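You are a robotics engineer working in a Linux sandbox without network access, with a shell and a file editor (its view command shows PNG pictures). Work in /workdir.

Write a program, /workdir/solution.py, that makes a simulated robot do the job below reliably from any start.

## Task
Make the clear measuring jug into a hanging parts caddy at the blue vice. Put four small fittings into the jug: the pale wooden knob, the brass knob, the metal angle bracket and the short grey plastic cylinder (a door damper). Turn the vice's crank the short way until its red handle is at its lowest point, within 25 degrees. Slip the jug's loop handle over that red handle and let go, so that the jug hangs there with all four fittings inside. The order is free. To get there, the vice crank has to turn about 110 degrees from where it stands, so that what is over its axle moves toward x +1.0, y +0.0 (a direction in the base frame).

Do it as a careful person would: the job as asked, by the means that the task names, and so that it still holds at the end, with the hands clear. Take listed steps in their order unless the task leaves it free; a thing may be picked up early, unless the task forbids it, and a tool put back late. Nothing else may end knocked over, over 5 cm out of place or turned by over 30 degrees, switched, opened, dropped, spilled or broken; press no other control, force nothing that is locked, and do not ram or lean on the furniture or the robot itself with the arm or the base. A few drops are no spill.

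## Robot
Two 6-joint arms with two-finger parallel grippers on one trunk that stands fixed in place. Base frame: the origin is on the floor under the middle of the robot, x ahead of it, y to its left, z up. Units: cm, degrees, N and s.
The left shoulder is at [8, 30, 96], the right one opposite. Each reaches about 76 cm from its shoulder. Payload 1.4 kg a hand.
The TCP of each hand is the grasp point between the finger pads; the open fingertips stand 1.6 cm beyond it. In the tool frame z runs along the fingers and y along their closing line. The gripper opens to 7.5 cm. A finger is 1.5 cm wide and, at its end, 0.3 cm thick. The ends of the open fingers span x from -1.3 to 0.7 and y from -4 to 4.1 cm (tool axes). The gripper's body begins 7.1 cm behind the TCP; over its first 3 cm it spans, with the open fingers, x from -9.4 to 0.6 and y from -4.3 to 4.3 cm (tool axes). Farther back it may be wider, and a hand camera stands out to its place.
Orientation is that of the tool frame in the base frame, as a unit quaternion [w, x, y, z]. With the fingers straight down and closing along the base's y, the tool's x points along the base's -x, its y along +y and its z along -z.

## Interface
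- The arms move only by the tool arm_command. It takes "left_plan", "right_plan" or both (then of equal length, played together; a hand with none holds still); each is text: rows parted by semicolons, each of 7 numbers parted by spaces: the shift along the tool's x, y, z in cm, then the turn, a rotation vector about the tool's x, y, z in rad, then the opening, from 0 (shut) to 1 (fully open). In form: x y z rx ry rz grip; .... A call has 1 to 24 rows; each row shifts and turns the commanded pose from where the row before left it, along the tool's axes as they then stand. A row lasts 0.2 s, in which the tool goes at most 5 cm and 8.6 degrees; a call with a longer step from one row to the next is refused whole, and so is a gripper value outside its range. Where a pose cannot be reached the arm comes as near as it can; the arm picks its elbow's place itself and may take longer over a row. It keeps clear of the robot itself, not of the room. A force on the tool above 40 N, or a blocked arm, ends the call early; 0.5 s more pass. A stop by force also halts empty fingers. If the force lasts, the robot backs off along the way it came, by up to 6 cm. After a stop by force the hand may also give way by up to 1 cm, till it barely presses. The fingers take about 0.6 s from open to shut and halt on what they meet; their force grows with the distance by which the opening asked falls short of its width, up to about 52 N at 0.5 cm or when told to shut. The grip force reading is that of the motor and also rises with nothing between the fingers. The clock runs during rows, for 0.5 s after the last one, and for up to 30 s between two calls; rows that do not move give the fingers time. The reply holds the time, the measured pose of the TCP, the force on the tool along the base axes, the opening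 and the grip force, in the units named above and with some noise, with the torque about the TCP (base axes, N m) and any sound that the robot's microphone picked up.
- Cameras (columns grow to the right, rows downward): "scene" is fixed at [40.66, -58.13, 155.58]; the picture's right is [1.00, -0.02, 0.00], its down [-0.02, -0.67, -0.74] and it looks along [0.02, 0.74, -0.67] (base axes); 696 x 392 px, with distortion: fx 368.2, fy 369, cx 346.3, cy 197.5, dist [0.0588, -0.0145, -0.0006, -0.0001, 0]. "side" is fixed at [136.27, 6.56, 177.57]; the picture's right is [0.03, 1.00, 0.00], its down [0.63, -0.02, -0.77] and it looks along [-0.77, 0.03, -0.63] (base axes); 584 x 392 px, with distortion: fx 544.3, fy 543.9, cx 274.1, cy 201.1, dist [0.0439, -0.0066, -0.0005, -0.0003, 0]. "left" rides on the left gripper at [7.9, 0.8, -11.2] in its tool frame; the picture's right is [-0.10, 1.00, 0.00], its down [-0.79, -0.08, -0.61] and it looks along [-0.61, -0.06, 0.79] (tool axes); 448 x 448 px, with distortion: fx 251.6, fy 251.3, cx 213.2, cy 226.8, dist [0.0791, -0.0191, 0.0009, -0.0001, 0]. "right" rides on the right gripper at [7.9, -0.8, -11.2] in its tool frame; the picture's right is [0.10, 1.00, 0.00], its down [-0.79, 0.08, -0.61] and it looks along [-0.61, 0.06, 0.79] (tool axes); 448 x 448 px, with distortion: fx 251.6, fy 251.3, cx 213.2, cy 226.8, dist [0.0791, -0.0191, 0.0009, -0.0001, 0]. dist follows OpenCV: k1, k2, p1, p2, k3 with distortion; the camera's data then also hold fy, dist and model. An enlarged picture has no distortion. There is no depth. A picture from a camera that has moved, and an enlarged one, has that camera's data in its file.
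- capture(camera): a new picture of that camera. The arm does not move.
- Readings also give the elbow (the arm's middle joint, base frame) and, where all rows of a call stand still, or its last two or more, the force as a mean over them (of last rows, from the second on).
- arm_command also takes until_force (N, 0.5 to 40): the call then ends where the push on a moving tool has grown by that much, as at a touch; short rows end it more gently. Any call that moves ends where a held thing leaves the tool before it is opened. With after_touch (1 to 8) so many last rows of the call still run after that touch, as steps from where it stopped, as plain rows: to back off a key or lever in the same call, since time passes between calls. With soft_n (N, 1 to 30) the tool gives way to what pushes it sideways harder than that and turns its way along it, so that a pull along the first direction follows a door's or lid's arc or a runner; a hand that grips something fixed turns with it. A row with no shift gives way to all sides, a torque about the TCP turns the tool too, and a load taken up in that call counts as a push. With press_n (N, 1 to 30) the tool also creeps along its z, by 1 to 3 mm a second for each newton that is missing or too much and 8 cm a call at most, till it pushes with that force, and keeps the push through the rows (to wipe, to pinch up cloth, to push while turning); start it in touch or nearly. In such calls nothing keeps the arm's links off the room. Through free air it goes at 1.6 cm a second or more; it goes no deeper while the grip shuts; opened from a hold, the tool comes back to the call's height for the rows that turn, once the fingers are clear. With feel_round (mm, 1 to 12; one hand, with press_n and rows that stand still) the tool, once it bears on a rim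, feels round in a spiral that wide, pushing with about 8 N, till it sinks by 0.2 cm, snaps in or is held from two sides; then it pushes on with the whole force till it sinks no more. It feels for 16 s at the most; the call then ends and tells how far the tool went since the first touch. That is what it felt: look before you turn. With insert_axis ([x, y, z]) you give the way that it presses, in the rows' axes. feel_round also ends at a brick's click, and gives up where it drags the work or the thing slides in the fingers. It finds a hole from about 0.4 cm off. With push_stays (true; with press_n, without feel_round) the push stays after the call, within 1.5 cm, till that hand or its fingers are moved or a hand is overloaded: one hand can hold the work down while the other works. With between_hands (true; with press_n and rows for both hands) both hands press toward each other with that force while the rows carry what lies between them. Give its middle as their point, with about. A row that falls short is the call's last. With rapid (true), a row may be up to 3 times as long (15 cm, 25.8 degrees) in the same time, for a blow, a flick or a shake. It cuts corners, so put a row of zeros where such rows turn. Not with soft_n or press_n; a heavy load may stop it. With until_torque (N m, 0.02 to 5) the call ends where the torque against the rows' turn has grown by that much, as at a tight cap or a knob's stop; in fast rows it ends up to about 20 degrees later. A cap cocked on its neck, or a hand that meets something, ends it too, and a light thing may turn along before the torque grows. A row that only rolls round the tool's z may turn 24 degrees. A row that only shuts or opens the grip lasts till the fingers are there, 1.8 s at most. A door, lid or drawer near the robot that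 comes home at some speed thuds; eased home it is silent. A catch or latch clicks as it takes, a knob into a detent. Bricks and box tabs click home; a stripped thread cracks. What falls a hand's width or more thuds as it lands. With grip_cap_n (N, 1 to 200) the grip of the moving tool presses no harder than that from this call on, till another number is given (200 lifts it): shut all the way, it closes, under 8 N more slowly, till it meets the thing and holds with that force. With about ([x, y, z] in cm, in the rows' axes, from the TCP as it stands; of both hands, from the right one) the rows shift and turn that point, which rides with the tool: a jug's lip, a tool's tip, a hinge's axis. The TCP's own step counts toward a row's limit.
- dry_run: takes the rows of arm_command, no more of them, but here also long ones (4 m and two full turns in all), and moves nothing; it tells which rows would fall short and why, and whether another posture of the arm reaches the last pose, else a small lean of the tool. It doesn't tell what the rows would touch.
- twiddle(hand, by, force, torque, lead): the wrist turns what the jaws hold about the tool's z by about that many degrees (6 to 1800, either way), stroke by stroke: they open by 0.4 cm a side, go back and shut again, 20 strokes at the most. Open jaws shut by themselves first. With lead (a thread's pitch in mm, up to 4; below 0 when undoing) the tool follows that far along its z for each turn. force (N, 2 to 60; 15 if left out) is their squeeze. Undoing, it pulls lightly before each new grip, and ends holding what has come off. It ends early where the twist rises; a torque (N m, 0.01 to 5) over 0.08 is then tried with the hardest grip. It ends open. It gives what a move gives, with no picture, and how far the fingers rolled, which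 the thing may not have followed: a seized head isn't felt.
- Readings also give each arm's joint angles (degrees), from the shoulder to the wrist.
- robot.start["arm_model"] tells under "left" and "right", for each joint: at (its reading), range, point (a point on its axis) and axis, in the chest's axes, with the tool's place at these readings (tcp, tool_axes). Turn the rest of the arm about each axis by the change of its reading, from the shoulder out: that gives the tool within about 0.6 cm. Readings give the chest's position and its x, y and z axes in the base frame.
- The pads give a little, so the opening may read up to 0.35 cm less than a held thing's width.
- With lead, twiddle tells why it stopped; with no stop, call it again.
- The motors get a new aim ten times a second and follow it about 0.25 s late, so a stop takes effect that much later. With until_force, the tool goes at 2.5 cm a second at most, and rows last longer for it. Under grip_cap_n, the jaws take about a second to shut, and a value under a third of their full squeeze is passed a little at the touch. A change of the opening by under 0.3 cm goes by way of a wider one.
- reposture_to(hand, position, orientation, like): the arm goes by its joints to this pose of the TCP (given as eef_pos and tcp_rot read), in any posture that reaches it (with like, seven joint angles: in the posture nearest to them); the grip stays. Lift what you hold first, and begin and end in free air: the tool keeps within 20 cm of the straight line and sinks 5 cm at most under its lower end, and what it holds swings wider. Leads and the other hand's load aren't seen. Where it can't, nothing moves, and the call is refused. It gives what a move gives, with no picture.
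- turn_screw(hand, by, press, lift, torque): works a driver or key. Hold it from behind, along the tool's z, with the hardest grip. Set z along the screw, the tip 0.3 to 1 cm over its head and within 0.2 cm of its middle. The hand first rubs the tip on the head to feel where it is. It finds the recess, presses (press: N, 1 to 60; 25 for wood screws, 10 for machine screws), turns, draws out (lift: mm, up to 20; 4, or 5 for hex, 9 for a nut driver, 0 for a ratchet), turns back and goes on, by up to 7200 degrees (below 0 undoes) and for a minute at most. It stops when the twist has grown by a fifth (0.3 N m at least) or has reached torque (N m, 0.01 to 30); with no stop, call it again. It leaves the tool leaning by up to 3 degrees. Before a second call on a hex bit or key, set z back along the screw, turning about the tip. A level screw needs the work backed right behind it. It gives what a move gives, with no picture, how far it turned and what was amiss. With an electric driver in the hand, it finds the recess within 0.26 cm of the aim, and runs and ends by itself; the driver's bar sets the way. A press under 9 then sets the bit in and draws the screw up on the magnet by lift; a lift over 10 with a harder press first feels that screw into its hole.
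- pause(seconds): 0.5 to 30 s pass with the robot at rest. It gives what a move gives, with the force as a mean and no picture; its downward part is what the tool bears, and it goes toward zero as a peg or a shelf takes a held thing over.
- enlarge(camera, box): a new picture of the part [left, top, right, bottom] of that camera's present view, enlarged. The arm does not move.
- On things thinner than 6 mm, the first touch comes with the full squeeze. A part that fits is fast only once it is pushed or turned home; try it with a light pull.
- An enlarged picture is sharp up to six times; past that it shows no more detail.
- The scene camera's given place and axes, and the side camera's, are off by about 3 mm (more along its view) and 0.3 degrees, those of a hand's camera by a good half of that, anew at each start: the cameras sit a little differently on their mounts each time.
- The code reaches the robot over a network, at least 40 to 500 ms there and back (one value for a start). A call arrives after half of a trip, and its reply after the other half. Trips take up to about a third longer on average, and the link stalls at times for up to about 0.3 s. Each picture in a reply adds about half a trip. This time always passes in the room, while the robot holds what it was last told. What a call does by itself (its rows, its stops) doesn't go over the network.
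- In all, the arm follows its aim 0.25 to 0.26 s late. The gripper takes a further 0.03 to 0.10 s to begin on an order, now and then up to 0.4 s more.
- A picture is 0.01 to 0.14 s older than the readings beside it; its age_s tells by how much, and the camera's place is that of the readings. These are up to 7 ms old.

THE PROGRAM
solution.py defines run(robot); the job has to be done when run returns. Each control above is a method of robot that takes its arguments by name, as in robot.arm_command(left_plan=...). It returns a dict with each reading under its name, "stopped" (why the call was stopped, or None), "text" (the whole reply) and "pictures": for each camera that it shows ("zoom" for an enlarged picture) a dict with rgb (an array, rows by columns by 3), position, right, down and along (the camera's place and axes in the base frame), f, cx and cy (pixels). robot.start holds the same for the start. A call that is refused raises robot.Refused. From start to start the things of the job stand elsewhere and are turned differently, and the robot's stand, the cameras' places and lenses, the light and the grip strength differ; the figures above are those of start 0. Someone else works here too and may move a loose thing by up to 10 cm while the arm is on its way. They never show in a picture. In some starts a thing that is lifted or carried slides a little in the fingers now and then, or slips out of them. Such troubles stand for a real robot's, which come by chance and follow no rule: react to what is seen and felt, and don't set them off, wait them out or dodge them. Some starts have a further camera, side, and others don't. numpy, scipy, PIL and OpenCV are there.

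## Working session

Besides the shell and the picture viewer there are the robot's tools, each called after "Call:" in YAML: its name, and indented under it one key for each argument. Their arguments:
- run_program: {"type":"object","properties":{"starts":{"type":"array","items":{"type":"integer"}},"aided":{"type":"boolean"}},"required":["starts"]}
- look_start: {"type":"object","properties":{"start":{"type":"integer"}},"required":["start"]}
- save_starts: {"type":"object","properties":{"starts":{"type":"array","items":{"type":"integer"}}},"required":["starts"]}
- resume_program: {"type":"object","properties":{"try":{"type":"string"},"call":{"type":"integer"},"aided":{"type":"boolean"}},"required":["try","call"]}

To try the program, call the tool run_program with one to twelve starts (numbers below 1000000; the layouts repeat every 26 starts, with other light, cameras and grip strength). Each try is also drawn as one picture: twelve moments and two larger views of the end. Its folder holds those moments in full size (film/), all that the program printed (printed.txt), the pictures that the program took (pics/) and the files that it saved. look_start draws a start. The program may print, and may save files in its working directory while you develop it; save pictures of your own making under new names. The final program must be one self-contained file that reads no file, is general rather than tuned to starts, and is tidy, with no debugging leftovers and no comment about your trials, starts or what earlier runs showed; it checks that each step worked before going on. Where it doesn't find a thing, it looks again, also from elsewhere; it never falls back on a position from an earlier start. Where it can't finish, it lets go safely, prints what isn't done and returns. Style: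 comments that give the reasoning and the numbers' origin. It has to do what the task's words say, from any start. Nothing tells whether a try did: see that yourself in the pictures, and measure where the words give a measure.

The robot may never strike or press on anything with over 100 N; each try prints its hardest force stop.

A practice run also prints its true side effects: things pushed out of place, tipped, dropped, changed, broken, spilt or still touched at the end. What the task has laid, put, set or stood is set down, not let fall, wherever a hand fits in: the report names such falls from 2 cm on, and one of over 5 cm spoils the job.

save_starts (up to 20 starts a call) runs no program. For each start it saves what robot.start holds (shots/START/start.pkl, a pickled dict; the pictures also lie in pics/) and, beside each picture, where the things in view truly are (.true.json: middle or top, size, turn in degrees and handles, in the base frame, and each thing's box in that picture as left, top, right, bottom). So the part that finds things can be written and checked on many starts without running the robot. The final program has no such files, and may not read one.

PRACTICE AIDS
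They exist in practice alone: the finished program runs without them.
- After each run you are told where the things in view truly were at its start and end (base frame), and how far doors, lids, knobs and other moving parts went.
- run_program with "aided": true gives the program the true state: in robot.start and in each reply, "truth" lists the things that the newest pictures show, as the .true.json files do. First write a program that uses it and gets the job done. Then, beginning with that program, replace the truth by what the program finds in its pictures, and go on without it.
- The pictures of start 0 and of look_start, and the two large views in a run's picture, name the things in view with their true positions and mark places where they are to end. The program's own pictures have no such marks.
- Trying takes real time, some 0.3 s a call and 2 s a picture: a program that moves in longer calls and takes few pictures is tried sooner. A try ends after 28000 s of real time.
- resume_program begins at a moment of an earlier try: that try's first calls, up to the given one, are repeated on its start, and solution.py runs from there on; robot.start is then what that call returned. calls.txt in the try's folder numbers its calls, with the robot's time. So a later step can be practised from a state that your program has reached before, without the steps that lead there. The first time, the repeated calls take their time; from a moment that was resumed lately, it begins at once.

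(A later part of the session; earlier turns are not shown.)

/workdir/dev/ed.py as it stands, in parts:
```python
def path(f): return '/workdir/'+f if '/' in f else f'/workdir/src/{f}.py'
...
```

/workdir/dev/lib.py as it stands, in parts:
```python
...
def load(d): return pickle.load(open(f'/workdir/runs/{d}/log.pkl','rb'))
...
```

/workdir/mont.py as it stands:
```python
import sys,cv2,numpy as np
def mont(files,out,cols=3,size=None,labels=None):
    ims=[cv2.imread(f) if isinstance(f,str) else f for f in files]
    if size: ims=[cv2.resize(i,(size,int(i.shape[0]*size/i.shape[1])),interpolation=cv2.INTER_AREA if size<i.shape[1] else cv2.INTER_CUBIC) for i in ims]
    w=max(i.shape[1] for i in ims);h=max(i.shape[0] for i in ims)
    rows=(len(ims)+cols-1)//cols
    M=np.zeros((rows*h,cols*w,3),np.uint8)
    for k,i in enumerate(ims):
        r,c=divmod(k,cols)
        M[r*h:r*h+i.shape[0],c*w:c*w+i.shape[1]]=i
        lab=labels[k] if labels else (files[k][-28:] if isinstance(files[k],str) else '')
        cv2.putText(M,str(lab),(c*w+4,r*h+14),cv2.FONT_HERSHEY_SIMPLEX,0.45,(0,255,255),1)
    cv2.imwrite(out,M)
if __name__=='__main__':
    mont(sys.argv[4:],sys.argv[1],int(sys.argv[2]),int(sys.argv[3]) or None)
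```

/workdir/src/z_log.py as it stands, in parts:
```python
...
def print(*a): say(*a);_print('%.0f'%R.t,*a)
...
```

```bash
cd /workdir && cat src/f_job.py src/a_geom.py; cat dev/dry.py dev/lib.py dev/par.sh src/z_log.py
```

```text
# ---------------------------------------------------------------- planning

TORSO = [box(-14, 14, -40, 40, 78, 91), box(-10, 5, -7, 7, 0, 170)]      # in the base frame
HOVER = 5.5                             # height over a grip from which the hand looks again
OFF_THE_PEG = shift(-2.2, 0, -2.5)      # where the hand comes from and goes to at the crank
RIM_OPENING = 3.6                       # leaves 1.6 cm of play on either side of the jug's wall
# The peg's centre in the jug's frame: midway between wall and handle while it
# slides in, and in the handle's corner once the jug hangs.
PEG_SLOT, PEG_SEAT = np.array([7.25, 0, 10.3]), np.array([7.95, 0, 11.75])
HANG_Y = -5.0                           # where along the peg the handle is to rest
HANG_TILT = 50.0                        # at this the filled jug's weight is under the peg


def rim_grips():
    """Tool poses in the jug's frame that pinch its wall, clear of handle and spout."""
    around, flip, tilt = grid(np.r_[45:151:15, -150:-44:15], (90, -90), range(0, 71, 10))
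    # As deep as the gripper's rails allow, which come down on the rim as the hand tilts.
    height = JUG_HEIGHT - np.interp(tilt, (50, 70), (1.7, 0.5))
    flare = math.degrees(math.atan2(JUG_RIM - JUG_FOOT, JUG_HEIGHT))
    # The triangle of finger that overlaps the wall is to touch it with its middle.
    ahead = np.interp(tilt, (0, 50, 70), (-1.2, 0.5, 1.0))
    return (turn(Z, around) @ shift(jug_radius(height) - JUG_WALL / 2, 0, height) @ turn(Y, flare)
            @ turn(Z, flip) @ shift(ahead) @ turn(Y, -tilt) @ DOWN)


def shallowness(grips):
    """A hand tilted by over 50 degrees has less of the jug's wall between its fingers."""
    return (130 - slant(grips)).clip(0) / 25


def hover(tools):
    """Tool poses raised clear of what they pinch; a shallow grip needs less, and so reaches farther."""
    return shift(z=HOVER - 2.5 * shallowness(tools)) @ tools


def comfort(free, gap, enough):
    """0 for poses with ample joint leeway and clearance, down to -inf for unusable ones."""
    merit = np.minimum(free, 15) / 15 + np.minimum(gap, 2.5 * enough) / (2.5 * enough) - 2
    # Tight ones are a last resort.
    merit -= (6 - free).clip(0) / 2.5 + 4 * (1 - gap / enough).clip(0)
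    return np.where((free > LEAST_LEEWAY) & (gap > enough / 2), merit, -np.inf)


class Workplace:
    """What is known to stand where, and the plans that follow from it."""

    def __init__(self, robot, arms, bench):
        self.robot, self.arms, self.bench = robot, arms, bench
        for arm in arms:
            arm.base = inv(bench)
        self.fixed = VICE + BOLTS + ROOM + [BENCH_TOP] + [
            Solid(carry(inv(bench), part)) for part in TORSO]
        self.crank = CRANK_START
        self.jug = None                 # its pose, once found
        self.fittings = {}              # those found on the bench, by name
        self.poor_grips = []            # those with which hanging the jug has failed

    def other(self, arm):
        return self.arms[1 - self.arms.index(arm)]

    def obstacles(self, arm=None, crank=True, jug=True, but=None):
        """What stands in an arm's way; with no arm given, the other one is taken to make room."""
        found = self.fixed + (self.other(arm).as_obstacles() if arm else [])
        if crank:
            found += crank_solids(self.crank)
        if jug and self.jug is not None:
            found += jug_obstacles(self.jug)
        elif jug:
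            # Until the jug is found it may stand anywhere beyond the vice.
            found.append(Solid(box(BENCH_FRONT - 4, BENCH_BACK, 25, BENCH_WALL, 0, JUG_HEIGHT)))
        return found + [solid for name, fitting in self.fittings.items() if name != but
                        for solid in fitting.solids]

    def crank_stroke(self, arm):
        """Merit and tool poses of the best stroke that pushes the peg round to the bottom.

        The shut fingers' straight edge pushes; the hand tips down as the peg
        sinks, so that the edge keeps facing roughly along the peg's path.
        """
        angles = np.linspace(self.crank, 180, 9)
        first, last, skew, y = grid(range(40, 91, 10), range(25, 66, 10), range(-50, 51, 10), (-7, -6))
        tilt = np.linspace(first, last, len(angles), axis=1)
        tools = (shift(*np.moveaxis(peg_spot(angles, y[:, None]), -1, 0)) @ turn(Y, -tilt) @ DOWN
                 @ turn(X, skew[:, None]) @ shift(-FINGER_EDGE - PEG_RADIUS, 0, 0.6))
        rest = self.obstacles(crank=False)
        merit = comfort(*arm.assess(tools[:, [0, -1]] @ OFF_THE_PEG, rest, 0), 0.7)
        for k, angle in enumerate(angles):
            stage = arm.assess(tools[:, k:k + 1], rest + crank_solids(angle)[:-1], 0)
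            merit = np.minimum(merit, comfort(*stage, 0.7))
        merit -= np.abs(180 - angles - tilt).max(1) / 40 + np.abs(skew) / 100
        return merit.max(), tools[merit.argmax()]

    def fitting_grip(self, arm, fitting):
        """The best pinch on a fitting: merit, tool pose, opening to come with, width to hold."""
        # The fingertips may go nearer to the bench than to anything else.
        obstacles = [o for o in self.obstacles(arm, but=fitting.name) if o is not BENCH_TOP]
        obstacles.append(Solid(BENCH_TOP.points - [0, 0, 0.8]))
        best = (-np.inf, None, None, None)
        for rank, (x, y, height, closing, width, most_lean) in enumerate(fitting.rest.grips):
            closing, flip, tilt, lean = grid(closing, (90, -90), range(-20, 46, 5),
                                             np.linspace(-most_lean, most_lean, 5))
            aims = turn(Z, closing + flip) @ turn(X, lean) @ turn(Y, -tilt) @ DOWN
            pad = spot(aims @ shift(-0.2, 0, FINGERTIP - 0.7))
            tips = np.concatenate([finger_points(FINGER_RIM[3:5], width, s) for s in (1, -1)])
            lowest = carry(aims, tips)[..., Z].min(1)
            tools = fitting.pose @ shift(x - pad[:, X], y - pad[:, Y], height - lowest) @ aims
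            stages = shift(z=np.array([0, 3, HOVER])) @ tools[:, None]
            for play in (2.0, 1.3) if width < 5 else (1.3,):
                merit = comfort(*arm.assess(stages, obstacles, width + play, NO_LOAD), 0.45)
                # A thin plate hardly shows in the opening, and a wide grip needs room in the jug.
                merit -= np.abs(lean) / 25 + np.abs(tilt - 15) / 60 + (2 - play)
                merit -= 0.4 * (width < 1) + width / 10 + 0.1 * rank
                if merit.max() > best[0]:
                    best = merit.max(), tools[merit.argmax()], width + play, width
        return best

    def way_in(self, arm, opening, load):
        """Tool poses over the jug and as deep in it as the hand goes, or None if out of reach."""
        middle, obstacles = spot(self.jug), self.obstacles(arm)
        low, high = np.array([(-4, -4, 9, 0, -35, -100, 0), (4, 4, 17, 75, 35, 100, 0.7)])
        samples = RANDOM.uniform(low, high, (20000, 7))
        # Each round tries variations of the best samples of the one before.
        for _ in range(4):
            x, y, z, tilt, swing, roll, slope = samples.T
            outward = turn(Z, heading(middle - arm.shoulder()) + swing)
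            deep = shift(middle[X] + x, middle[Y] + y, z) @ outward @ turn(Y, -tilt) @ DOWN @ turn(Z, roll)
            out = (outward @ turn(Y, -slope * tilt))[:, :3, Z]
            out *= ((JUG_HEIGHT + HOVER - z) / out[:, Z])[:, None]
            rises = out[:, None] * np.linspace(1, 0, 6)[:, None]
            stages = shift(*np.moveaxis(rises, -1, 0)) @ deep[:, None]
            held = carry(inv(self.jug) @ deep, load[:, :3])
            inside = length(held[..., :2]).max(1) < JUG_FOOT - 0.8
            inside &= held[..., Z].min(1) < JUG_HEIGHT - 0.5
            usable = np.nonzero(inside & (leeway(arm.solve(stages[:, ::5])).min(1) > 5))[0][:250]
            if not len(usable):
                return None
            free, gap = arm.assess(stages[usable], obstacles, opening, load)
            merit = free.clip(None, 15) / 15 + 4 * gap.clip(None, 1.2) - z[usable] / 2
            best = samples[usable[np.argsort(-merit)[:10]]]
            varied = best + RANDOM.normal(0, (high - low) / 20, (80, *best.shape))
            samples = np.r_[best, varied.reshape(-1, 7).clip(low, high)]
        return stages[usable[merit.argmax()], ::5] if gap[merit.argmax()] > 0.8 else None

    def hanging_poses(self, tilt, yaw):
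        """Jug poses (... x 3): beside the peg's tip, slid on, and seated."""
        pegs = peg_spot(self.crank, np.array([PEG_TIP - 4.3, HANG_Y, HANG_Y]))
        return (shift(*pegs.T) @ turn(Z, yaw[..., None]) @ turn(Y, -tilt[..., None])
                @ shift(*-np.array([PEG_SLOT, PEG_SLOT, PEG_SEAT]).T))

    def ways_to_hang(self, arm, grips):
        """For each grip the merit and the jug poses of the best way to hang the jug with it."""
        tilt, yaw = grid(np.arange(HANG_TILT - 30, HANG_TILT + 6, 5), (-8, 0, 8))
        poses = self.hanging_poses(tilt, yaw)
        # A fourth stage is the open hand drawn out along the jug's axis.
        tools = np.concatenate([poses, poses[:, -1:] @ shift(z=HOVER)], 1) @ grips[:, None, None]
        free, gap = arm.assess(tools.reshape(-1, 4, 4, 4), self.obstacles(jug=False), RIM_OPENING, NO_LOAD)
        merit = comfort(free, gap, 1.0).reshape(len(grips), -1)
        merit -= np.abs(HANG_TILT - tilt) / 20 + ((HANG_TILT - tilt) / 35) ** 2 + np.abs(yaw) / 25
        return merit.max(1), poses[merit.argmax(1)]

    def pinch_merits(self, arm, jugs, grips):
        """Merits (jug poses x grips) of taking or leaving the standing jug."""
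        tools = (jugs[:, None] @ grips).reshape(-1, 4, 4)
        stages = np.stack([tools, hover(tools)], 1)
        free, gap = arm.assess(stages, self.obstacles(jug=False), RIM_OPENING, NO_LOAD)
        # Toward the spout the wall bulges, which leaves the fingers less play.
        bulge = (np.abs(heading(spot(grips))) - 130).clip(0) / 100
        return comfort(free, gap, 1.2).reshape(len(jugs), -1) - shallowness(grips) - bulge

    def jug_places(self):
        """Random poses in which the jug would stand free on the bench, most near its front."""
        back, along, yaw = RANDOM.uniform(0, 1, (3, 3000))
        places = stand(BENCH_FRONT + JUG_FOOT + 0.3 + 16 * back ** 3, 30 + 28 * along ** 2, 360 * yaw)
        balls = jug_balls()
        free = clearance(carry(places, balls[:, :3]), balls[:, 3], VICE + ROOM[1:]) > 1.5
        for fitting in self.fittings.values():
            # The hand still has to get at it.
            free &= length(spot(places) - spot(fitting.pose)) > 17
        return places[free][:500]

    def plan_jug(self, hang=True):
        """What to do next with the jug: arm, grip, and a place to stand it or None to hang it.

        Where the handle points the wrong way for any grip that could also hang
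        the jug, it is first stood elsewhere. Each such move counts against a plan.
        """
        grips = rim_grips()
        hanging = np.array([self.ways_to_hang(arm, grips)[0] for arm in self.arms])
        # The tilted jug twists in a shallow grip, and the more the farther that is from the handle.
        hanging -= 2 * shallowness(grips) + (np.abs(heading(spot(grips))) - 90).clip(0) / 150
        for poor in self.poor_grips:
            hanging -= 1.5 * (length(spot(grips) - spot(poor)) < 2)
        take = np.array([self.pinch_merits(arm, self.jug[None], grips)[0] for arm in self.arms])
        direct = take + hanging if hang else np.full(take.shape, -np.inf)
        total, places = direct, self.jug_places()
        if direct.max() < -1.2 and len(places):
            leave = np.array([self.pinch_merits(arm, places, grips) for arm in self.arms])
            reach = np.min([length(spot(places) - arm.shoulder()) for arm in self.arms], axis=0)
            onward, cost = hanging, 1.0 + (reach - max(reach.min(), 45)).clip(0) / 15
            for _ in range(3):
                worth = (leave + onward[:, None]).max((0, 2)) - cost
                by_place = leave + worth[:, None]
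                onward = np.maximum(hanging, by_place.max(1))
            total = np.maximum(direct, take + by_place.max(1))
        if not np.isfinite(total.max()):
            self.jug = None             # to be looked at anew
            raise Trouble("no hand can take the jug")
        a, g = np.unravel_index(total.argmax(), total.shape)
        place = None if total[a, g] == direct[a, g] else places[by_place[a, :, g].argmax()]
        return self.arms[a], grips[g], place


"""Make the measuring jug into a parts caddy that hangs on the vice's crank.

Order of work: find the vice, turn its crank, put the four fittings into the
standing jug, carry the jug by its rim to the crank and hang it there.

Poses are 4 x 4 matrices, lengths cm, angles degrees. All planning is done in
the bench frame: its origin is at bench height under the crank's axle, y runs
along the axle into the vice, z up. The hands' readings are some degrees off,
so each hand calibrates itself on the vice whenever its camera sees it.
"""
import itertools
import math

import cv2
import numpy as np
from scipy.spatial import ConvexHull
from scipy.spatial.distance import cdist
from scipy.spatial.transform import Rotation

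X, Y, Z = range(3)
EYE = np.eye(4)
inv = np.linalg.inv
RANDOM = np.random.default_rng(0)


class Trouble(Exception):
    """A step cannot be done as things stand."""


# ---------------------------------------------------------------- poses
# These take arrays as well, so that many candidates are handled at once.

def length(v):
    return np.linalg.norm(v, axis=-1)


def unit(v):
    return v / (length(v)[..., None] + 1e-12)


def wrap(angle):
    return (angle + 180) % 360 - 180


def heading(v):
    return np.degrees(np.arctan2(v[..., Y], v[..., X]))


def grid(*ranges):
    """All combinations of the ranges' values, as one flat array per range."""
    return [a.ravel() for a in np.meshgrid(*ranges, indexing="ij")]


def shift(x=0.0, y=0.0, z=0.0):
    offset = np.stack(np.broadcast_arrays(x, y, z), -1)
    pose = np.tile(EYE, offset.shape[:-1] + (1, 1))
    pose[..., :3, 3] = offset
    return pose


def turn(axis, angle):
    pose = np.tile(EYE, np.shape(angle) + (1, 1))
    i, j = (axis + 1) % 3, (axis + 2) % 3
    pose[..., i, i] = pose[..., j, j] = np.cos(np.radians(angle))
    pose[..., j, i] = np.sin(np.radians(angle))
    pose[..., i, j] = -pose[..., j, i]
    return pose


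def stand(x, y, yaw):
    """Pose of a thing that stands on the bench."""
    return shift(x, y) @ turn(Z, yaw)


def motion(v):
    """Pose from a shift and a rotation vector; amount() is the reverse."""
    pose = shift(*v[:3])
    pose[:3, :3] = Rotation.from_rotvec(v[3:], degrees=True).as_matrix()
    return pose


def amount(pose):
    return np.r_[pose[:3, 3], Rotation.from_matrix(pose[:3, :3]).as_rotvec(degrees=True)]


def between(a, b, part):
    return a @ motion(part * amount(inv(a) @ b))


def apart(a, b):
    """Distance and angle between two poses."""
< truncated lines 304-380 >
...Degrees to the nearest joint limit; negative where a pose is out of reach."""
    return np.nan_to_num(np.minimum(joints - JOINT_LOW, JOINT_HIGH - joints).min(-1), nan=-99)


"""Kinematic rehearsal: true perception, ideal arms. usage: dry.py mode seeds..."""
exec(open('/workdir/dev/lib.py').read())
import traceback
class W: pass
def check(arm,q):
    obs=W.J.fixed+crank_solids(W.crank)[:-1]+W.J.other(arm).as_obstacles()
    g=arm.gap(q,[o for o in obs if o is not BENCH_TOP],load=arm.load if arm.mass else NO_LOAD).min()
    if g<0.2: W.log.append(f'GAP {g:.1f} {arm.name} {spot(arm.tool(q[-1])).round()}')
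    if W.holder is None or W.held!='jug':
        g=arm.gap(q,jug_obstacles(W.jug),opening=max(arm.opening,1.2),load=NO_LOAD).min()
        if g<0.2 and not W.J.hung: W.log.append(f'JUGGAP {g:.1f} {arm.name} {spot(arm.tool(q[-1])).round()}')
def setq(arm,q):
    P=forward(q-arm.errors[:6],arm.side)[-1];x,y,z,w=Rotation.from_matrix(P[:3,:3]).as_quat()
    arm.reply=dict(arm.reply,**{arm.name+'_eef_pos':spot(P),arm.name+'_tcp_rot':[w,x,y,z]});arm.command=P
    if W.holder is arm and W.held=='jug': W.jug=arm.tool()@W.rel
def follow(arm,path,speed):
    fine=np.concatenate([np.linspace(a,b,int(np.abs(b-a).max()/2)+2) for a,b in zip(path,path[1:])])
    check(arm,fine);setq(arm,path[-1]);W.moves+=1
def nudge(arm,goal):
    if leeway(arm.solve(goal))<-2: raise Trouble('cannot reach (nudge)')
    setq(arm,arm.solve(goal));return 0
def grip(arm,o):
    arm.opening=o;w=o
    if o==0:
        t=spot(arm.tool());near=[n for n,f in W.fit.items() if length((spot(f.pose)-t)[:2])<4 and t[2]<6]
        if abs(length((t-spot(W.jug))[:2])-5.7)<1 and 11<t[2]<15: W.holder,W.held,W.rel,w=arm,'jug',inv(arm.tool())@W.jug,.5;W.twisted=False
        elif near: n=min(near,key=lambda n:length(spot(W.fit[n].pose)-t));W.holder,W.held,w=arm,W.fit.pop(n),W.width
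    elif W.holder is arm:
        if W.held=='jug':
            if W.jug[2,3]>-1.5: W.jug=stand(*spot(W.jug)[:2],heading(W.jug[:3,0]))
            else: W.log.append(f'hung tilt {slant(W.jug):.0f}')
        elif arm.tool()[2,3]<6: W.fit[W.held.name]=W.held
        W.holder=None
    arm.reply=dict(arm.reply,**{arm.name+'_opening':w})
class V: calibrated=True
def look(arm):
    v=V();v.eye=spot(arm.tool()@arm.mount);arm.calibrated=True;return v
Arm.follow,Arm.nudge,Arm.grip,Arm.look,Arm.weigh=follow,nudge,grip,look,lambda a:0
def crank_angle(v,near=None):
    if W.J.crank==180: W.crank=180+W.rng.normal(0,4)
    return W.crank
def locate_jug(v): return W.jug,True
def relocate_jug(v,b): return W.jug
def locate_fittings(v,wanted,*a): return {n:f for n,f in W.fit.items() if n in wanted}
def fit_fitting(v,rest,m,r): return min(W.fit.values(),key=lambda f:length(spot(f.pose)-m)).pose,1
def watch(J,arm,b,p):
    if J.hung: return b
    if not W.twisted: W.twisted=True;W.rel=motion(W.rng.normal(0,[.2,.2,.2,3,5,3]))@W.rel;W.jug=arm.tool()@W.rel
    return W.jug
Job.watch=watch
_f=Job.fetch
def fetch(J,arm,name,tool,opening,width): W.width=width;return _f(J,arm,name,tool,opening,width)
Job.fetch=fetch
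_p=Job.plan_jug
def plan(J,hang=True):
    r=_p(J,hang);W.log.append(f"{r[0].name[0]}{heading(spot(r[1])):.0f}/{180-slant(r[1]):.0f}"+('' if r[2] is None else f">{spot(r[2])[:2].round()}"));return r
Job.plan_jug=plan
_print=print
def print(*a): W.log.append(' '.join(map(str,a)))
def trial(k,mode):
    W.rng=rng=np.random.default_rng(k);th=truths(k%26);B=true_bench(th);r=Mock(k%26);r.pause=lambda **k:0
    W.log,W.moves,W.holder,W.crank=[],0,None,70
    W.J=J=mkjob(r,B);W.jug=inv(B)@true_jug(th);W.fit=true_fittings(th,B)
    for a in J.arms: a.errors[:6]=rng.normal(0,1.5,6)
    if 'j' in mode:
        for _ in range(999):
            a=rng.uniform(0,6.3);d=rng.uniform(3,10);P=shift(d*np.cos(a),d*np.sin(a))@W.jug@turn(Z,rng.uniform(-30,30));b=jug_balls()
            if P[0,3]>BENCH_FRONT+6 and clearance(carry(P,b[:,:3]),b[:,3],VICE+ROOM[1:]+[s for f in W.fit.values() for s in f.solids])>1: W.jug=P;break
    if 'f' in mode:
        n=list(W.fit)[rng.integers(4)];f=W.fit.pop(n)
        for _ in range(999):
            a=rng.uniform(0,6.3);d=rng.uniform(3,10);P=shift(d*np.cos(a),d*np.sin(a))@f.pose@turn(Z,rng.uniform(-30,30));b=f.rest.balls
            if P[0,3]>BENCH_FRONT+2 and P[1,3]>BENCH_END+2 and clearance(carry(P,b[:,:3]),b[:,3],VICE+jug_obstacles(W.jug)+[s for g in W.fit.values() for s in g.solids])>.5 and length(spot(P)-spot(W.jug))>6: break
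        W.fit[n]=Fitting(n,f.rest,P);W.log.append(f'{n} at {spot(P)[:2].round(1)} {heading(P[:3,0]):.0f}')
    t=time.time()
    for a in J.arms: a.rise()
    if 'h' in mode: W.fit={};J.crank=W.crank=180+rng.normal(0,4);J.turned=True;J.filled=set(RESTS)
    try:
        if 'h' in mode: J.attempt(J.hang_jug,5);J.attempt(J.withdraw,3)
        elif 'o' in mode: J.crank=W.crank=180;J.attempt(J.fill,3);J.turned=J.seen_hanging=True
        else: J.work()
    except Exception: W.log.append(traceback.format_exc())
    _print(k,'OK ' if not J.left_undone() else 'FAIL',W.moves,'%.0fs'%(time.time()-t),' | '.join(W.log),flush=True)
if __name__=='__main__':
    for k in sys.argv[2:]: trial(int(k),sys.argv[1])
import glob,pickle,json,sys,time,os
sys.path.insert(0,'/workdir')
exec(''.join(open(f).read() for f in sorted(glob.glob('/workdir/src/[a-y]*.py'))))
from mont import mont
np.set_printoptions(precision=2,suppress=True,linewidth=170)
def truths(s):
    T={}
    for c in ['scene','side','left','right']:
        try: th=json.load(open(f'/workdir/shots/{s}/pics/000_{c}.true.json'))['things']
        except Exception: continue
        for t in th: T[(t['name'],tuple(t['centre']))]=t
    return list(T.values())
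def named(th,n): return [t for t in th if t['name']==n]
def true_bench(th):
    c=named(th,'vice crank')[0];return shift(*c['pivot'][:2],86)@turn(Z,heading(np.array(c['axis']))-90)
def true_jug(th):
    j=named(th,'measuring jug')[0];return shift(*j['centre'][:2],86)@turn(Z,j['yaw'])@shift(-1.5)
class Mock:
    def __init__(s,k): s.start=pickle.load(open(f'/workdir/shots/{k}/start.pkl','rb'))
def load(d): return pickle.load(open(f'/workdir/runs/{d}/log.pkl','rb'))
def tagged(L,tag): return [L[i+1]['r']['pictures']['zoom'] for i,l in enumerate(L) if l['call']=='mark' and l['tag']==tag]
def looks(L): return [(L[i-1]['r']['pictures']['zoom'],l,L[i-1]['r'].get('truth')) for i,l in enumerate(L) if l['call']=='mark' and l['tag']=='look']
def bgr(p,g=.7,k=1): return cv2.resize((255*(p['rgb'][:,:,::-1]/255.)**g).astype(np.uint8),None,fx=k,fy=k,interpolation=cv2.INTER_CUBIC)
def dots(im,view,P,col=(0,255,0),k=1):
    for x,y in (view.pixels(P)+.5)*k-.5:
        if abs(x)<5000 and abs(y)<5000: cv2.circle(im,(int(round(x)),int(round(y))),1 if k>1.5 else 0,col,-1)
    return im
def undist(p):
    K=np.array([[p['f'],0,p['cx']],[0,p['fy'],p['cy']],[0,0,1]]);N=K.copy();N[1,1]=p['f']
    return dict(p,rgb=cv2.undistort(p['rgb'],K,p['dist'],None,N))
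def true_fittings(th,B,names=None):
    out={};kn=['first knob','second knob']
    for t in th:
        n={'door damper':'damper','angle bracket':'bracket'}.get(t['name']) or (kn.pop(0) if t['name']=='door knob' else None)
        if n: out[n]=Fitting(n,RESTS[n][0],inv(B)@shift(*t['centre'][:2],86)@turn(Z,t['yaw']))
    return out
def desc(g): return f"phi {heading(spot(g)):.0f} tilt {180-slant(g):.0f}"
def view_of_look(k):
    p,m,_=k;v=View(p,m['camera']);v.calibrated=m['quality']>=0.6
    tool=m['tool'];v.free[v.cover([carry(tool,part) for part in hand_parts(m['width'])],5)]=0;v.pic=p
    return v
def crop(v,P,r,size=330,g=.8):
    c=v.pixels(P);h=r*v.scale(P);k=size/(2*h);M=np.array([[k,0,(h-c[0])*k],[0,k,(h-c[1])*k]])
    im=cv2.warpAffine(bgr(v.pic,g),M,(size,size),flags=cv2.INTER_CUBIC)
    def draw(Q,col=(0,255,0)):
        for x,y in v.pixels(Q)*k+M[:,2]:
            if abs(x)<5000 and abs(y)<5000: cv2.circle(im,(int(round(x)),int(round(y))),1,col,-1)
    return im,draw
def tours():
    out=[]
    for o in pickle.load(open('/workdir/dev/tours.pkl','rb')):
        v=view_of_look((o['p'],dict(camera=o['camera'],quality=1,tool=o['tool'],width=7.5),None));v.d=o['d'];v.things=o['things'];out.append(v)
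    return out
def unpack(L,b):
    l=L[b['i']];p=l['r']['pictures']['zoom'];v=View(p,b['camera'].copy());v.pic=p;v.calibrated=b['calibrated']
    v.free=np.unpackbits(b['free'])[:v.free.size].reshape(v.free.shape);return v
def marks(L,tag): return [l for l in L if l['call']=='mark' and l['tag']==tag]
def mkjob(r,B): return Job(r,[Arm(r,'left'),Arm(r,'right')],B)
class Still:
    def __init__(s,start): s.start=start
def restore(d,t):
    """Job as it stood at robot time t of a logged run."""
    L=load(d);J=mkjob(Still(L[0]['r']),marks(L,'bench')[0]['bench'])
    for l in L:
        if l['call']=='mark':
            if l['t']>t: break
            if l['tag']=='look': a=J.arms[l['arm']=='right'];a.errors=l['errors'];a.calibrated=True
            if l['tag'] in('locate_jug','relocate_jug') and l['result'] is not None: J.jug=l['result'][0] if l['tag']=='locate_jug' else l['result']
            if l['tag']=='crank_angle' and l['result'] is not None: J.crank=l['result']
        elif l['call']=='arm_command' and l['r']['t']<=t:
            for a in J.arms: a.reply=l['r'];a.command=a.reading();a.opening=max(a.width(),0)
    return J
def grip_of(phi,tilt):
    return [g for g in rim_grips() if abs(heading(spot(g))-phi)<1.5 and abs(180-slant(g)-tilt)<2]
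#!/bin/sh
# par.sh script mode first last
export OMP_NUM_THREADS=1 OPENBLAS_NUM_THREADS=1
python3 $1 $2 $(seq $3 2 $4) > /tmp/pa 2>&1 &
python3 $1 $2 $(seq $(($3+1)) 2 $4) > /tmp/pb 2>&1
wait; sort -n -s /tmp/pa /tmp/pb
import pickle,time,traceback
np.set_printoptions(precision=2,suppress=True,linewidth=170)
class Logged:
    def __init__(s,robot):
        s._r=robot;s.start=robot.start;s.Refused=robot.Refused;s.log=[];s.truth={};s.t=0;s.note(robot.start)
        s.log.append(dict(call='start',kw={},r=robot.start))
    def note(s,r):
        seen={};s.t=r.get('t',s.t)
        for t in r.get('truth') or []: seen.setdefault(t['name'],[]).append(t)
        s.truth.update(seen)
    def __getattr__(s,name):
        def call(**kw):
            r=getattr(s._r,name)(**kw);s.log.append(dict(call=name,kw=kw,r=r));s.note(r)
            if r.get('stopped'): say('STOP',r['stopped'])
            return r
        return call
    def mark(s,tag,**kw): s.log.append(dict(call='mark',tag=tag,t=s.t,**kw))
    def save(s): pickle.dump(s.log,open('log.pkl','wb'))
LINES=[]
def say(*a):
    LINES.append('%3.0f '%R.t+' '.join('%.2f'%x if isinstance(x,(float,np.floating)) else str(x) for x in a))
def tbench():
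    c=R.truth['vice crank'][0];return shift(*c['pivot'][:2],86)@turn(Z,heading(np.array(c['axis']))-90)
def tjug():
    j=R.truth['measuring jug'][0];c=np.array(j['centre']);h=np.array(j['handles'][0])-c
    rot=turn(Z,heading(h))@turn(Y,-(math.degrees(math.asin(h[2]/length(h)))-5.3)) if j['tilt']>2 else turn(Z,j['yaw'])
    return inv(tbench())@shift(*c)@rot@shift(-1.5,0,-7.25)
def jerr(P,at=EYE):
    return '' if P is None or not R.truth else 'err '+str(amount(inv(tjug()@at)@P@at).round(1))
def pack(v): return dict(camera=v.camera.copy(),free=np.packbits(v.free),i=v.index,calibrated=v.calibrated)
def wrapf(owner,name,after):
    f=getattr(owner,name) if owner else globals()[name]
    def g(*a,**k):
        before=[pack(x) for x in a if isinstance(x,View)] or [pack(x) for x in (a[0] if isinstance(a[0],list) else [])]
        r=f(*a,**k);after(r,before,*a,**k);return r
    setattr(owner,name,g) if owner else globals().update({name:g})
_vi=View.__init__
def vi(s,p,c):
    _vi(s,p,c);s.index=max(i for i,l in enumerate(R.log) if l['call'] in('enlarge','start'))
View.__init__=vi
QS=[];SHARES={}
_al=align
def align(*a,**k):
    r=_al(*a,**k);QS.append(r[2]);return r
_ff=fit_fitting
def fit_fitting(*a):
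    r=_ff(*a);SHARES[r[0].tobytes()]=r[1];return r
_look=Arm.look
def look(self):
    QS.clear();before=self.tool();v=_look(self);self.quality=max(QS,default=-1)
    R.mark('look',arm=self.name,camera=v.camera,errors=self.errors.copy(),quality=self.quality,width=self.width(),tool=self.tool())
    say(' look',self.name[0],'q',self.quality,v.calibrated,'moved',*apart(before,self.tool()),'eye',v.eye.round());return v
Arm.look=look
def tj(): return tjug() if R.truth else None
wrapf(None,'locate_jug',lambda r,b,v:(R.mark('locate_jug',views=b,result=r,true=tj()),say('locate_jug',QS[-1],r[1],'' if r[0] is None else (spot(r[0])[:2].round(1),round(heading(r[0][:3,0]))),jerr(r[0]))))
wrapf(None,'relocate_jug',lambda r,b,v,P:(R.mark('relocate_jug',views=b,result=r,believed=P,true=tj()),say('relocate_jug',QS[-1],None if r is None else np.array(apart(r,P)),jerr(r))))
wrapf(None,'track_jug',lambda r,b,v,P,pv,sc:(R.mark('track_jug',views=b,result=r,believed=P,pivot=pv,screens=[s.points for s in sc],true=tj(),crank=JOB.crank),say('track_jug',len(v),QS[-1],None if r is None else amount(inv(P@shift(*PEG_SLOT))@r@shift(*PEG_SLOT)).round(1),jerr(r,shift(*PEG_SLOT)))))
wrapf(None,'crank_angle',lambda r,b,v,near=None:(R.mark('crank_angle',views=b,result=r,near=near),say('crank',r,'q',QS[-1],(v.eye-spot(b[0]['camera'])).round(2),R.truth['vice crank'][0]['now'] if R.truth else '')))
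wrapf(None,'locate_fittings',lambda r,b,v,w,J,t,fits,l:(R.mark('locate_fittings',views=b,wanted=w,jug=J,taken=t,result={n:f.pose for n,f in r.items()}),say('fittings',*[f'{n[:3]}{RESTS[n].index(f.rest)} {SHARES[f.pose.tobytes()]:.2f} {spot(f.pose)[:2].round(1)}' for n,f in r.items()])))
wrapf(None,'fit_fitting',lambda r,b,v,rest,m,rad:rad<2 and (R.mark('fit_fitting',views=b,middle=m,result=r,rest=[(n,rs.index(rest)) for n,rs in RESTS.items() if rest in rs][0]),say('close fit',r[1],(spot(r[0])-m)[:2])))
wrapf(Job,'take',lambda r,b,s,arm,*a:say('took',arm.name,arm.width(),'mass',arm.weigh()))
wrapf(Job,'put_in',lambda r,b,s,arm,n,w:say('PUT IN',n))
wrapf(Job,'set_down',lambda r,b,s,arm,p:say('set down',spot(p)))
wrapf(Job,'slip_on',lambda r,b,s,arm,p:say('slip_on',r,'tilt',slant(p[0]),arm.width()))
wrapf(Job,'lower_onto_peg',lambda r,b,s,arm,p:say('lowered',r,arm.weigh()))
wrapf(Job,'bring',lambda r,b,s,arm,p:say('brought',arm.width(),'mass',arm.weigh(),amount(inv(p)@arm.tool()@inv(s.grasp))))
wrapf(Job,'plan_jug',lambda r,b,s,h=True:say('plan',r[0].name,round(heading(spot(r[1]))),round(180-slant(r[1])),None if r[2] is None else spot(r[2])))
wrapf(Arm,'nudge',lambda r,b,s,g:s.mass and g[1,3]<5 and say('  nudge',(spot(s.tool())-spot(g))))
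wrapf(Job,'__init__',lambda r,b,s,robot,arms,bench:(globals().update(JOB=s),R.mark('bench',bench=bench),R.truth and say('bench err',amount(inv(tbench())@bench))))
_run=run;_print=print
def print(*a): say(*a);_print('%.0f'%R.t,*a)
def run(robot):
    global R
    R=Logged(robot);t0=time.time()
    try: _run(R)
    except Exception: LINES.append(traceback.format_exc());_print(LINES[-1][-600:])
    finally:
        R.save();open('trace.txt','w').write('\n'.join(LINES)+'\nreal s %d\n'%(time.time()-t0))
```

```bash
cd /workdir && cat > /tmp/q.py <<'E'
exec(open('/workdir/dev/lib.py').read())
import collections
C=collections.Counter()
for d in sorted(glob.glob('/workdir/runs/01[3-7]_start*')):
    try: L=load(os.path.basename(d))
    except Exception as e: print(d,e);continue
    for i,l in enumerate(L):
        if l['call']=='arm_command':
            for k in l['r']:
                C[k]+=1
                if 'reach' in k: print(d,i,l['r']['t'],k,l['r'][k][:400])
print(C)
E
python3 /tmp/q.py; cat runs/017_start67/trace.txt | tail -40
```

```text
/workdir/runs/017_start67 202 302.6 left hand out of reach, approached as far as the arm can row 3 (row 3: the arm would meet the other arm; short by 0.4 cm and 0.0 degrees)
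/workdir/runs/017_start67 203 303.5 left hand out of reach, approached as far as the arm can row 2 (row 2: the arm would meet the other arm; short by 0.3 cm and 0.0 degrees)
/workdir/runs/017_start67 204 304.5 left hand out of reach, approached as far as the arm can row 2 (row 2: the arm would meet the other arm; short by 0.3 cm and 0.0 degrees)
/workdir/runs/017_start67 205 308.2 left hand out of reach, approached as far as the arm can row 16 (row 16: the arm is stretched; short by 0.8 cm and 0.0 degrees)
/workdir/runs/017_start67 245 339.3 left hand out of reach, approached as far as the arm can row 2 (row 2: the arm would meet the other arm; short by 0.4 cm and 0.0 degrees)
/workdir/runs/017_start67 246 342.4 left hand out of reach, approached as far as the arm can row 13 (row 13: the arm is stretched; short by 0.5 cm and 0.0 degrees)
/workdir/runs/017_start67 266 365.6 left hand out of reach, approached as far as the arm can row 2 (row 2: the arm would meet the other arm; short by 0.3 cm and 0.0 degrees)
/workdir/runs/017_start67 267 369.0 left hand out of reach, approached as far as the arm can row 14 (row 14: the arm is stretched; short by 0.5 cm and 0.0 degrees)
/workdir/runs/017_start67 289 395.1 left hand out of reach, approached as far as the arm can row 3 (row 3: the arm would meet the other arm; short by 0.5 cm and 0.0 degrees)
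/workdir/runs/017_start67 290 396.1 left hand out of reach, approached as far as the arm can row 2 (row 2: the arm would meet the other arm; short by 0.3 cm and 0.0 degrees)
/workdir/runs/017_start67 291 397.0 left hand out of reach, approached as far as the arm can row 2 (row 2: the arm would meet the other arm; short by 0.3 cm and 0.0 degrees)
/workdir/runs/017_start67 292 400.4 left hand out of reach, approached as far as the arm can row 14 (row 14: the arm is stretched; short by 0.5 cm and 0.0 degrees)
/workdir/runs/017_start67 312 424.1 left hand out of reach, approached as far as the arm can row 4 (row 4: the arm would meet the other arm; short by 0.3 cm and 0.0 degrees)
/workdir/runs/017_start67 314 426.4 left hand out of reach, approached as far as the arm can row 2 (row 2: the arm would meet the other arm; short by 0.4 cm and 0.0 degrees)
/workdir/runs/017_start67 315 429.5 left hand out of reach, approached as far as the arm can row 12 (row 12: the arm is stretched; short by 0.7 cm and 0.0 degrees)
/workdir/runs/017_start67 318 441.4 left hand out of reach, approached as far as the arm can row 4 (row 4: the arm is stretched; short by 0.7 cm and 0.0 degrees)
Counter({'stopped': 10118, 'text': 10118, 't': 10118, 'left_eef_pos': 10118, 'left_tcp_rot': 10118, 'left_contact_force': 10118, 'left_moment': 10118, 'left_opening': 10118, 'left_grasp_force': 10118, 'left_joint angles': 10118, 'left_elbow': 10118, 'right_eef_pos': 10118, 'right_tcp_rot': 10118, 'right_contact_force': 10118, 'right_moment': 10118, 'right_opening': 10118, 'right_grasp_force': 10118, 'right_joint angles': 10118, 'right_elbow': 10118, 'chest position': 10118, 'chest axes': 10118, 'truth': 10118, 'pictures': 10118, "left joints allow a turn about the tool's z of": 8850, 'left_mean force': 2102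, 'right_mean force': 2102, "right joints allow a turn about the tool's z of": 1268, 'heard': 30, 'left hand out of reach, approached as far as the arm can': 16, 'stopped in row 1 (left hand)': 2, 'stopped in row 8 (left hand)': 1, 'stopped in row 11 (left hand)': 1, 'stopped in row 10 (left hand)': 1})
499 took left 0.67 mass 0.22
517 brought 0.64 mass 0.50 [ 0.88  0.85 -2.06  1.67  0.61  0.63]
522  look r q 0.78 True moved 0.12 0.20 eye [-18. -14.  27.]
522 crank 173.95 q 0.87 [-0.14 -0.03  0.08] 173.80
522 crank 173.85 q 0.82 [-0.03 -0.11  0.04] 173.80
522 crank 173.72 q 0.83 [ 0.48 -0.04 -0.01] 173.80
522 track_jug 3 0.63 [ 0.1  0.8 -0.7  0.9 -0.3  4.2] err [-0.1 -0.2  0.1  0.7 -0.2  0.8]
528 brought 0.64 mass 0.44 [ 1.37  0.22 -0.95  0.58  0.25  0.74]
528  look r q 0.79 True moved 0.07 0.13 eye [-18. -14.  27.]
528 crank 173.94 q 0.87 [-0.13 -0.02  0.06] 173.80
528 crank 173.80 q 0.82 [-0.02 -0.11  0.05] 173.80
528 crank 173.72 q 0.83 [ 0.47 -0.05 -0.01] 173.80
528 track_jug 3 0.59 [-0.1  0.  -0.1  0.1  0.2  0. ] err [-0.1 -0.2  0.2  0.8 -0.9  1. ]
534   nudge [ 0.13  0.34 -0.3 ]
535   nudge [-0.08 -0.2   0.13]
537   nudge [-0.52  0.15 -2.14]
539   nudge [ 0.29  0.33 -0.18]
540   nudge [0.32 0.22 0.46]
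542   nudge [0.16 0.02 0.22]
543   nudge [-0.09  0.22 -1.67]
545   nudge [-0.08  0.29 -0.85]
546   nudge [0.31 0.03 0.12]
548   nudge [0.14 0.03 0.17]
549   nudge [0.01 0.11 0.18]
551   nudge [ 0.2   0.19 -0.01]
552  look r q 0.82 True moved 0.09 0.15 eye [-18. -14.  27.]
552 crank 174.91 q 0.80 [-0.07  0.01  0.06] 174.30
552 crank 174.65 q 0.81 [-0.03 -0.11  0.07] 174.30
552 crank 174.28 q 0.85 [ 0.48 -0.04  0.01] 174.30
552 track_jug 3 0.55 [ 0.1  0.   0.3 -0.6  0.6  0.2] err [-0.  -0.3  0.1 -1.   0.2  0.2]
552 slip_on True tilt 25.00 0.64
557   nudge [0.19 0.13 0.1 ]
561 lowered True 0.03
571  look r q 0.72 True moved 0.07 0.02 eye [-18. -14.  27.]
571 crank 171.69 q 0.87 [-0.08 -0.    0.06] 171.20
571 crank 171.39 q 0.84 [-0.02 -0.11  0.05] 171.20
571 crank 171.04 q 0.81 [ 0.48 -0.04 -0.01] 171.20
571 track_jug 3 0.60 [ 0.2 -0.3 -0.1  2.9 -1.1  2.1] err [-0.1 -0.3  0.1  0.9 -0.3  0.5]
586 Done.
real s 1462
```

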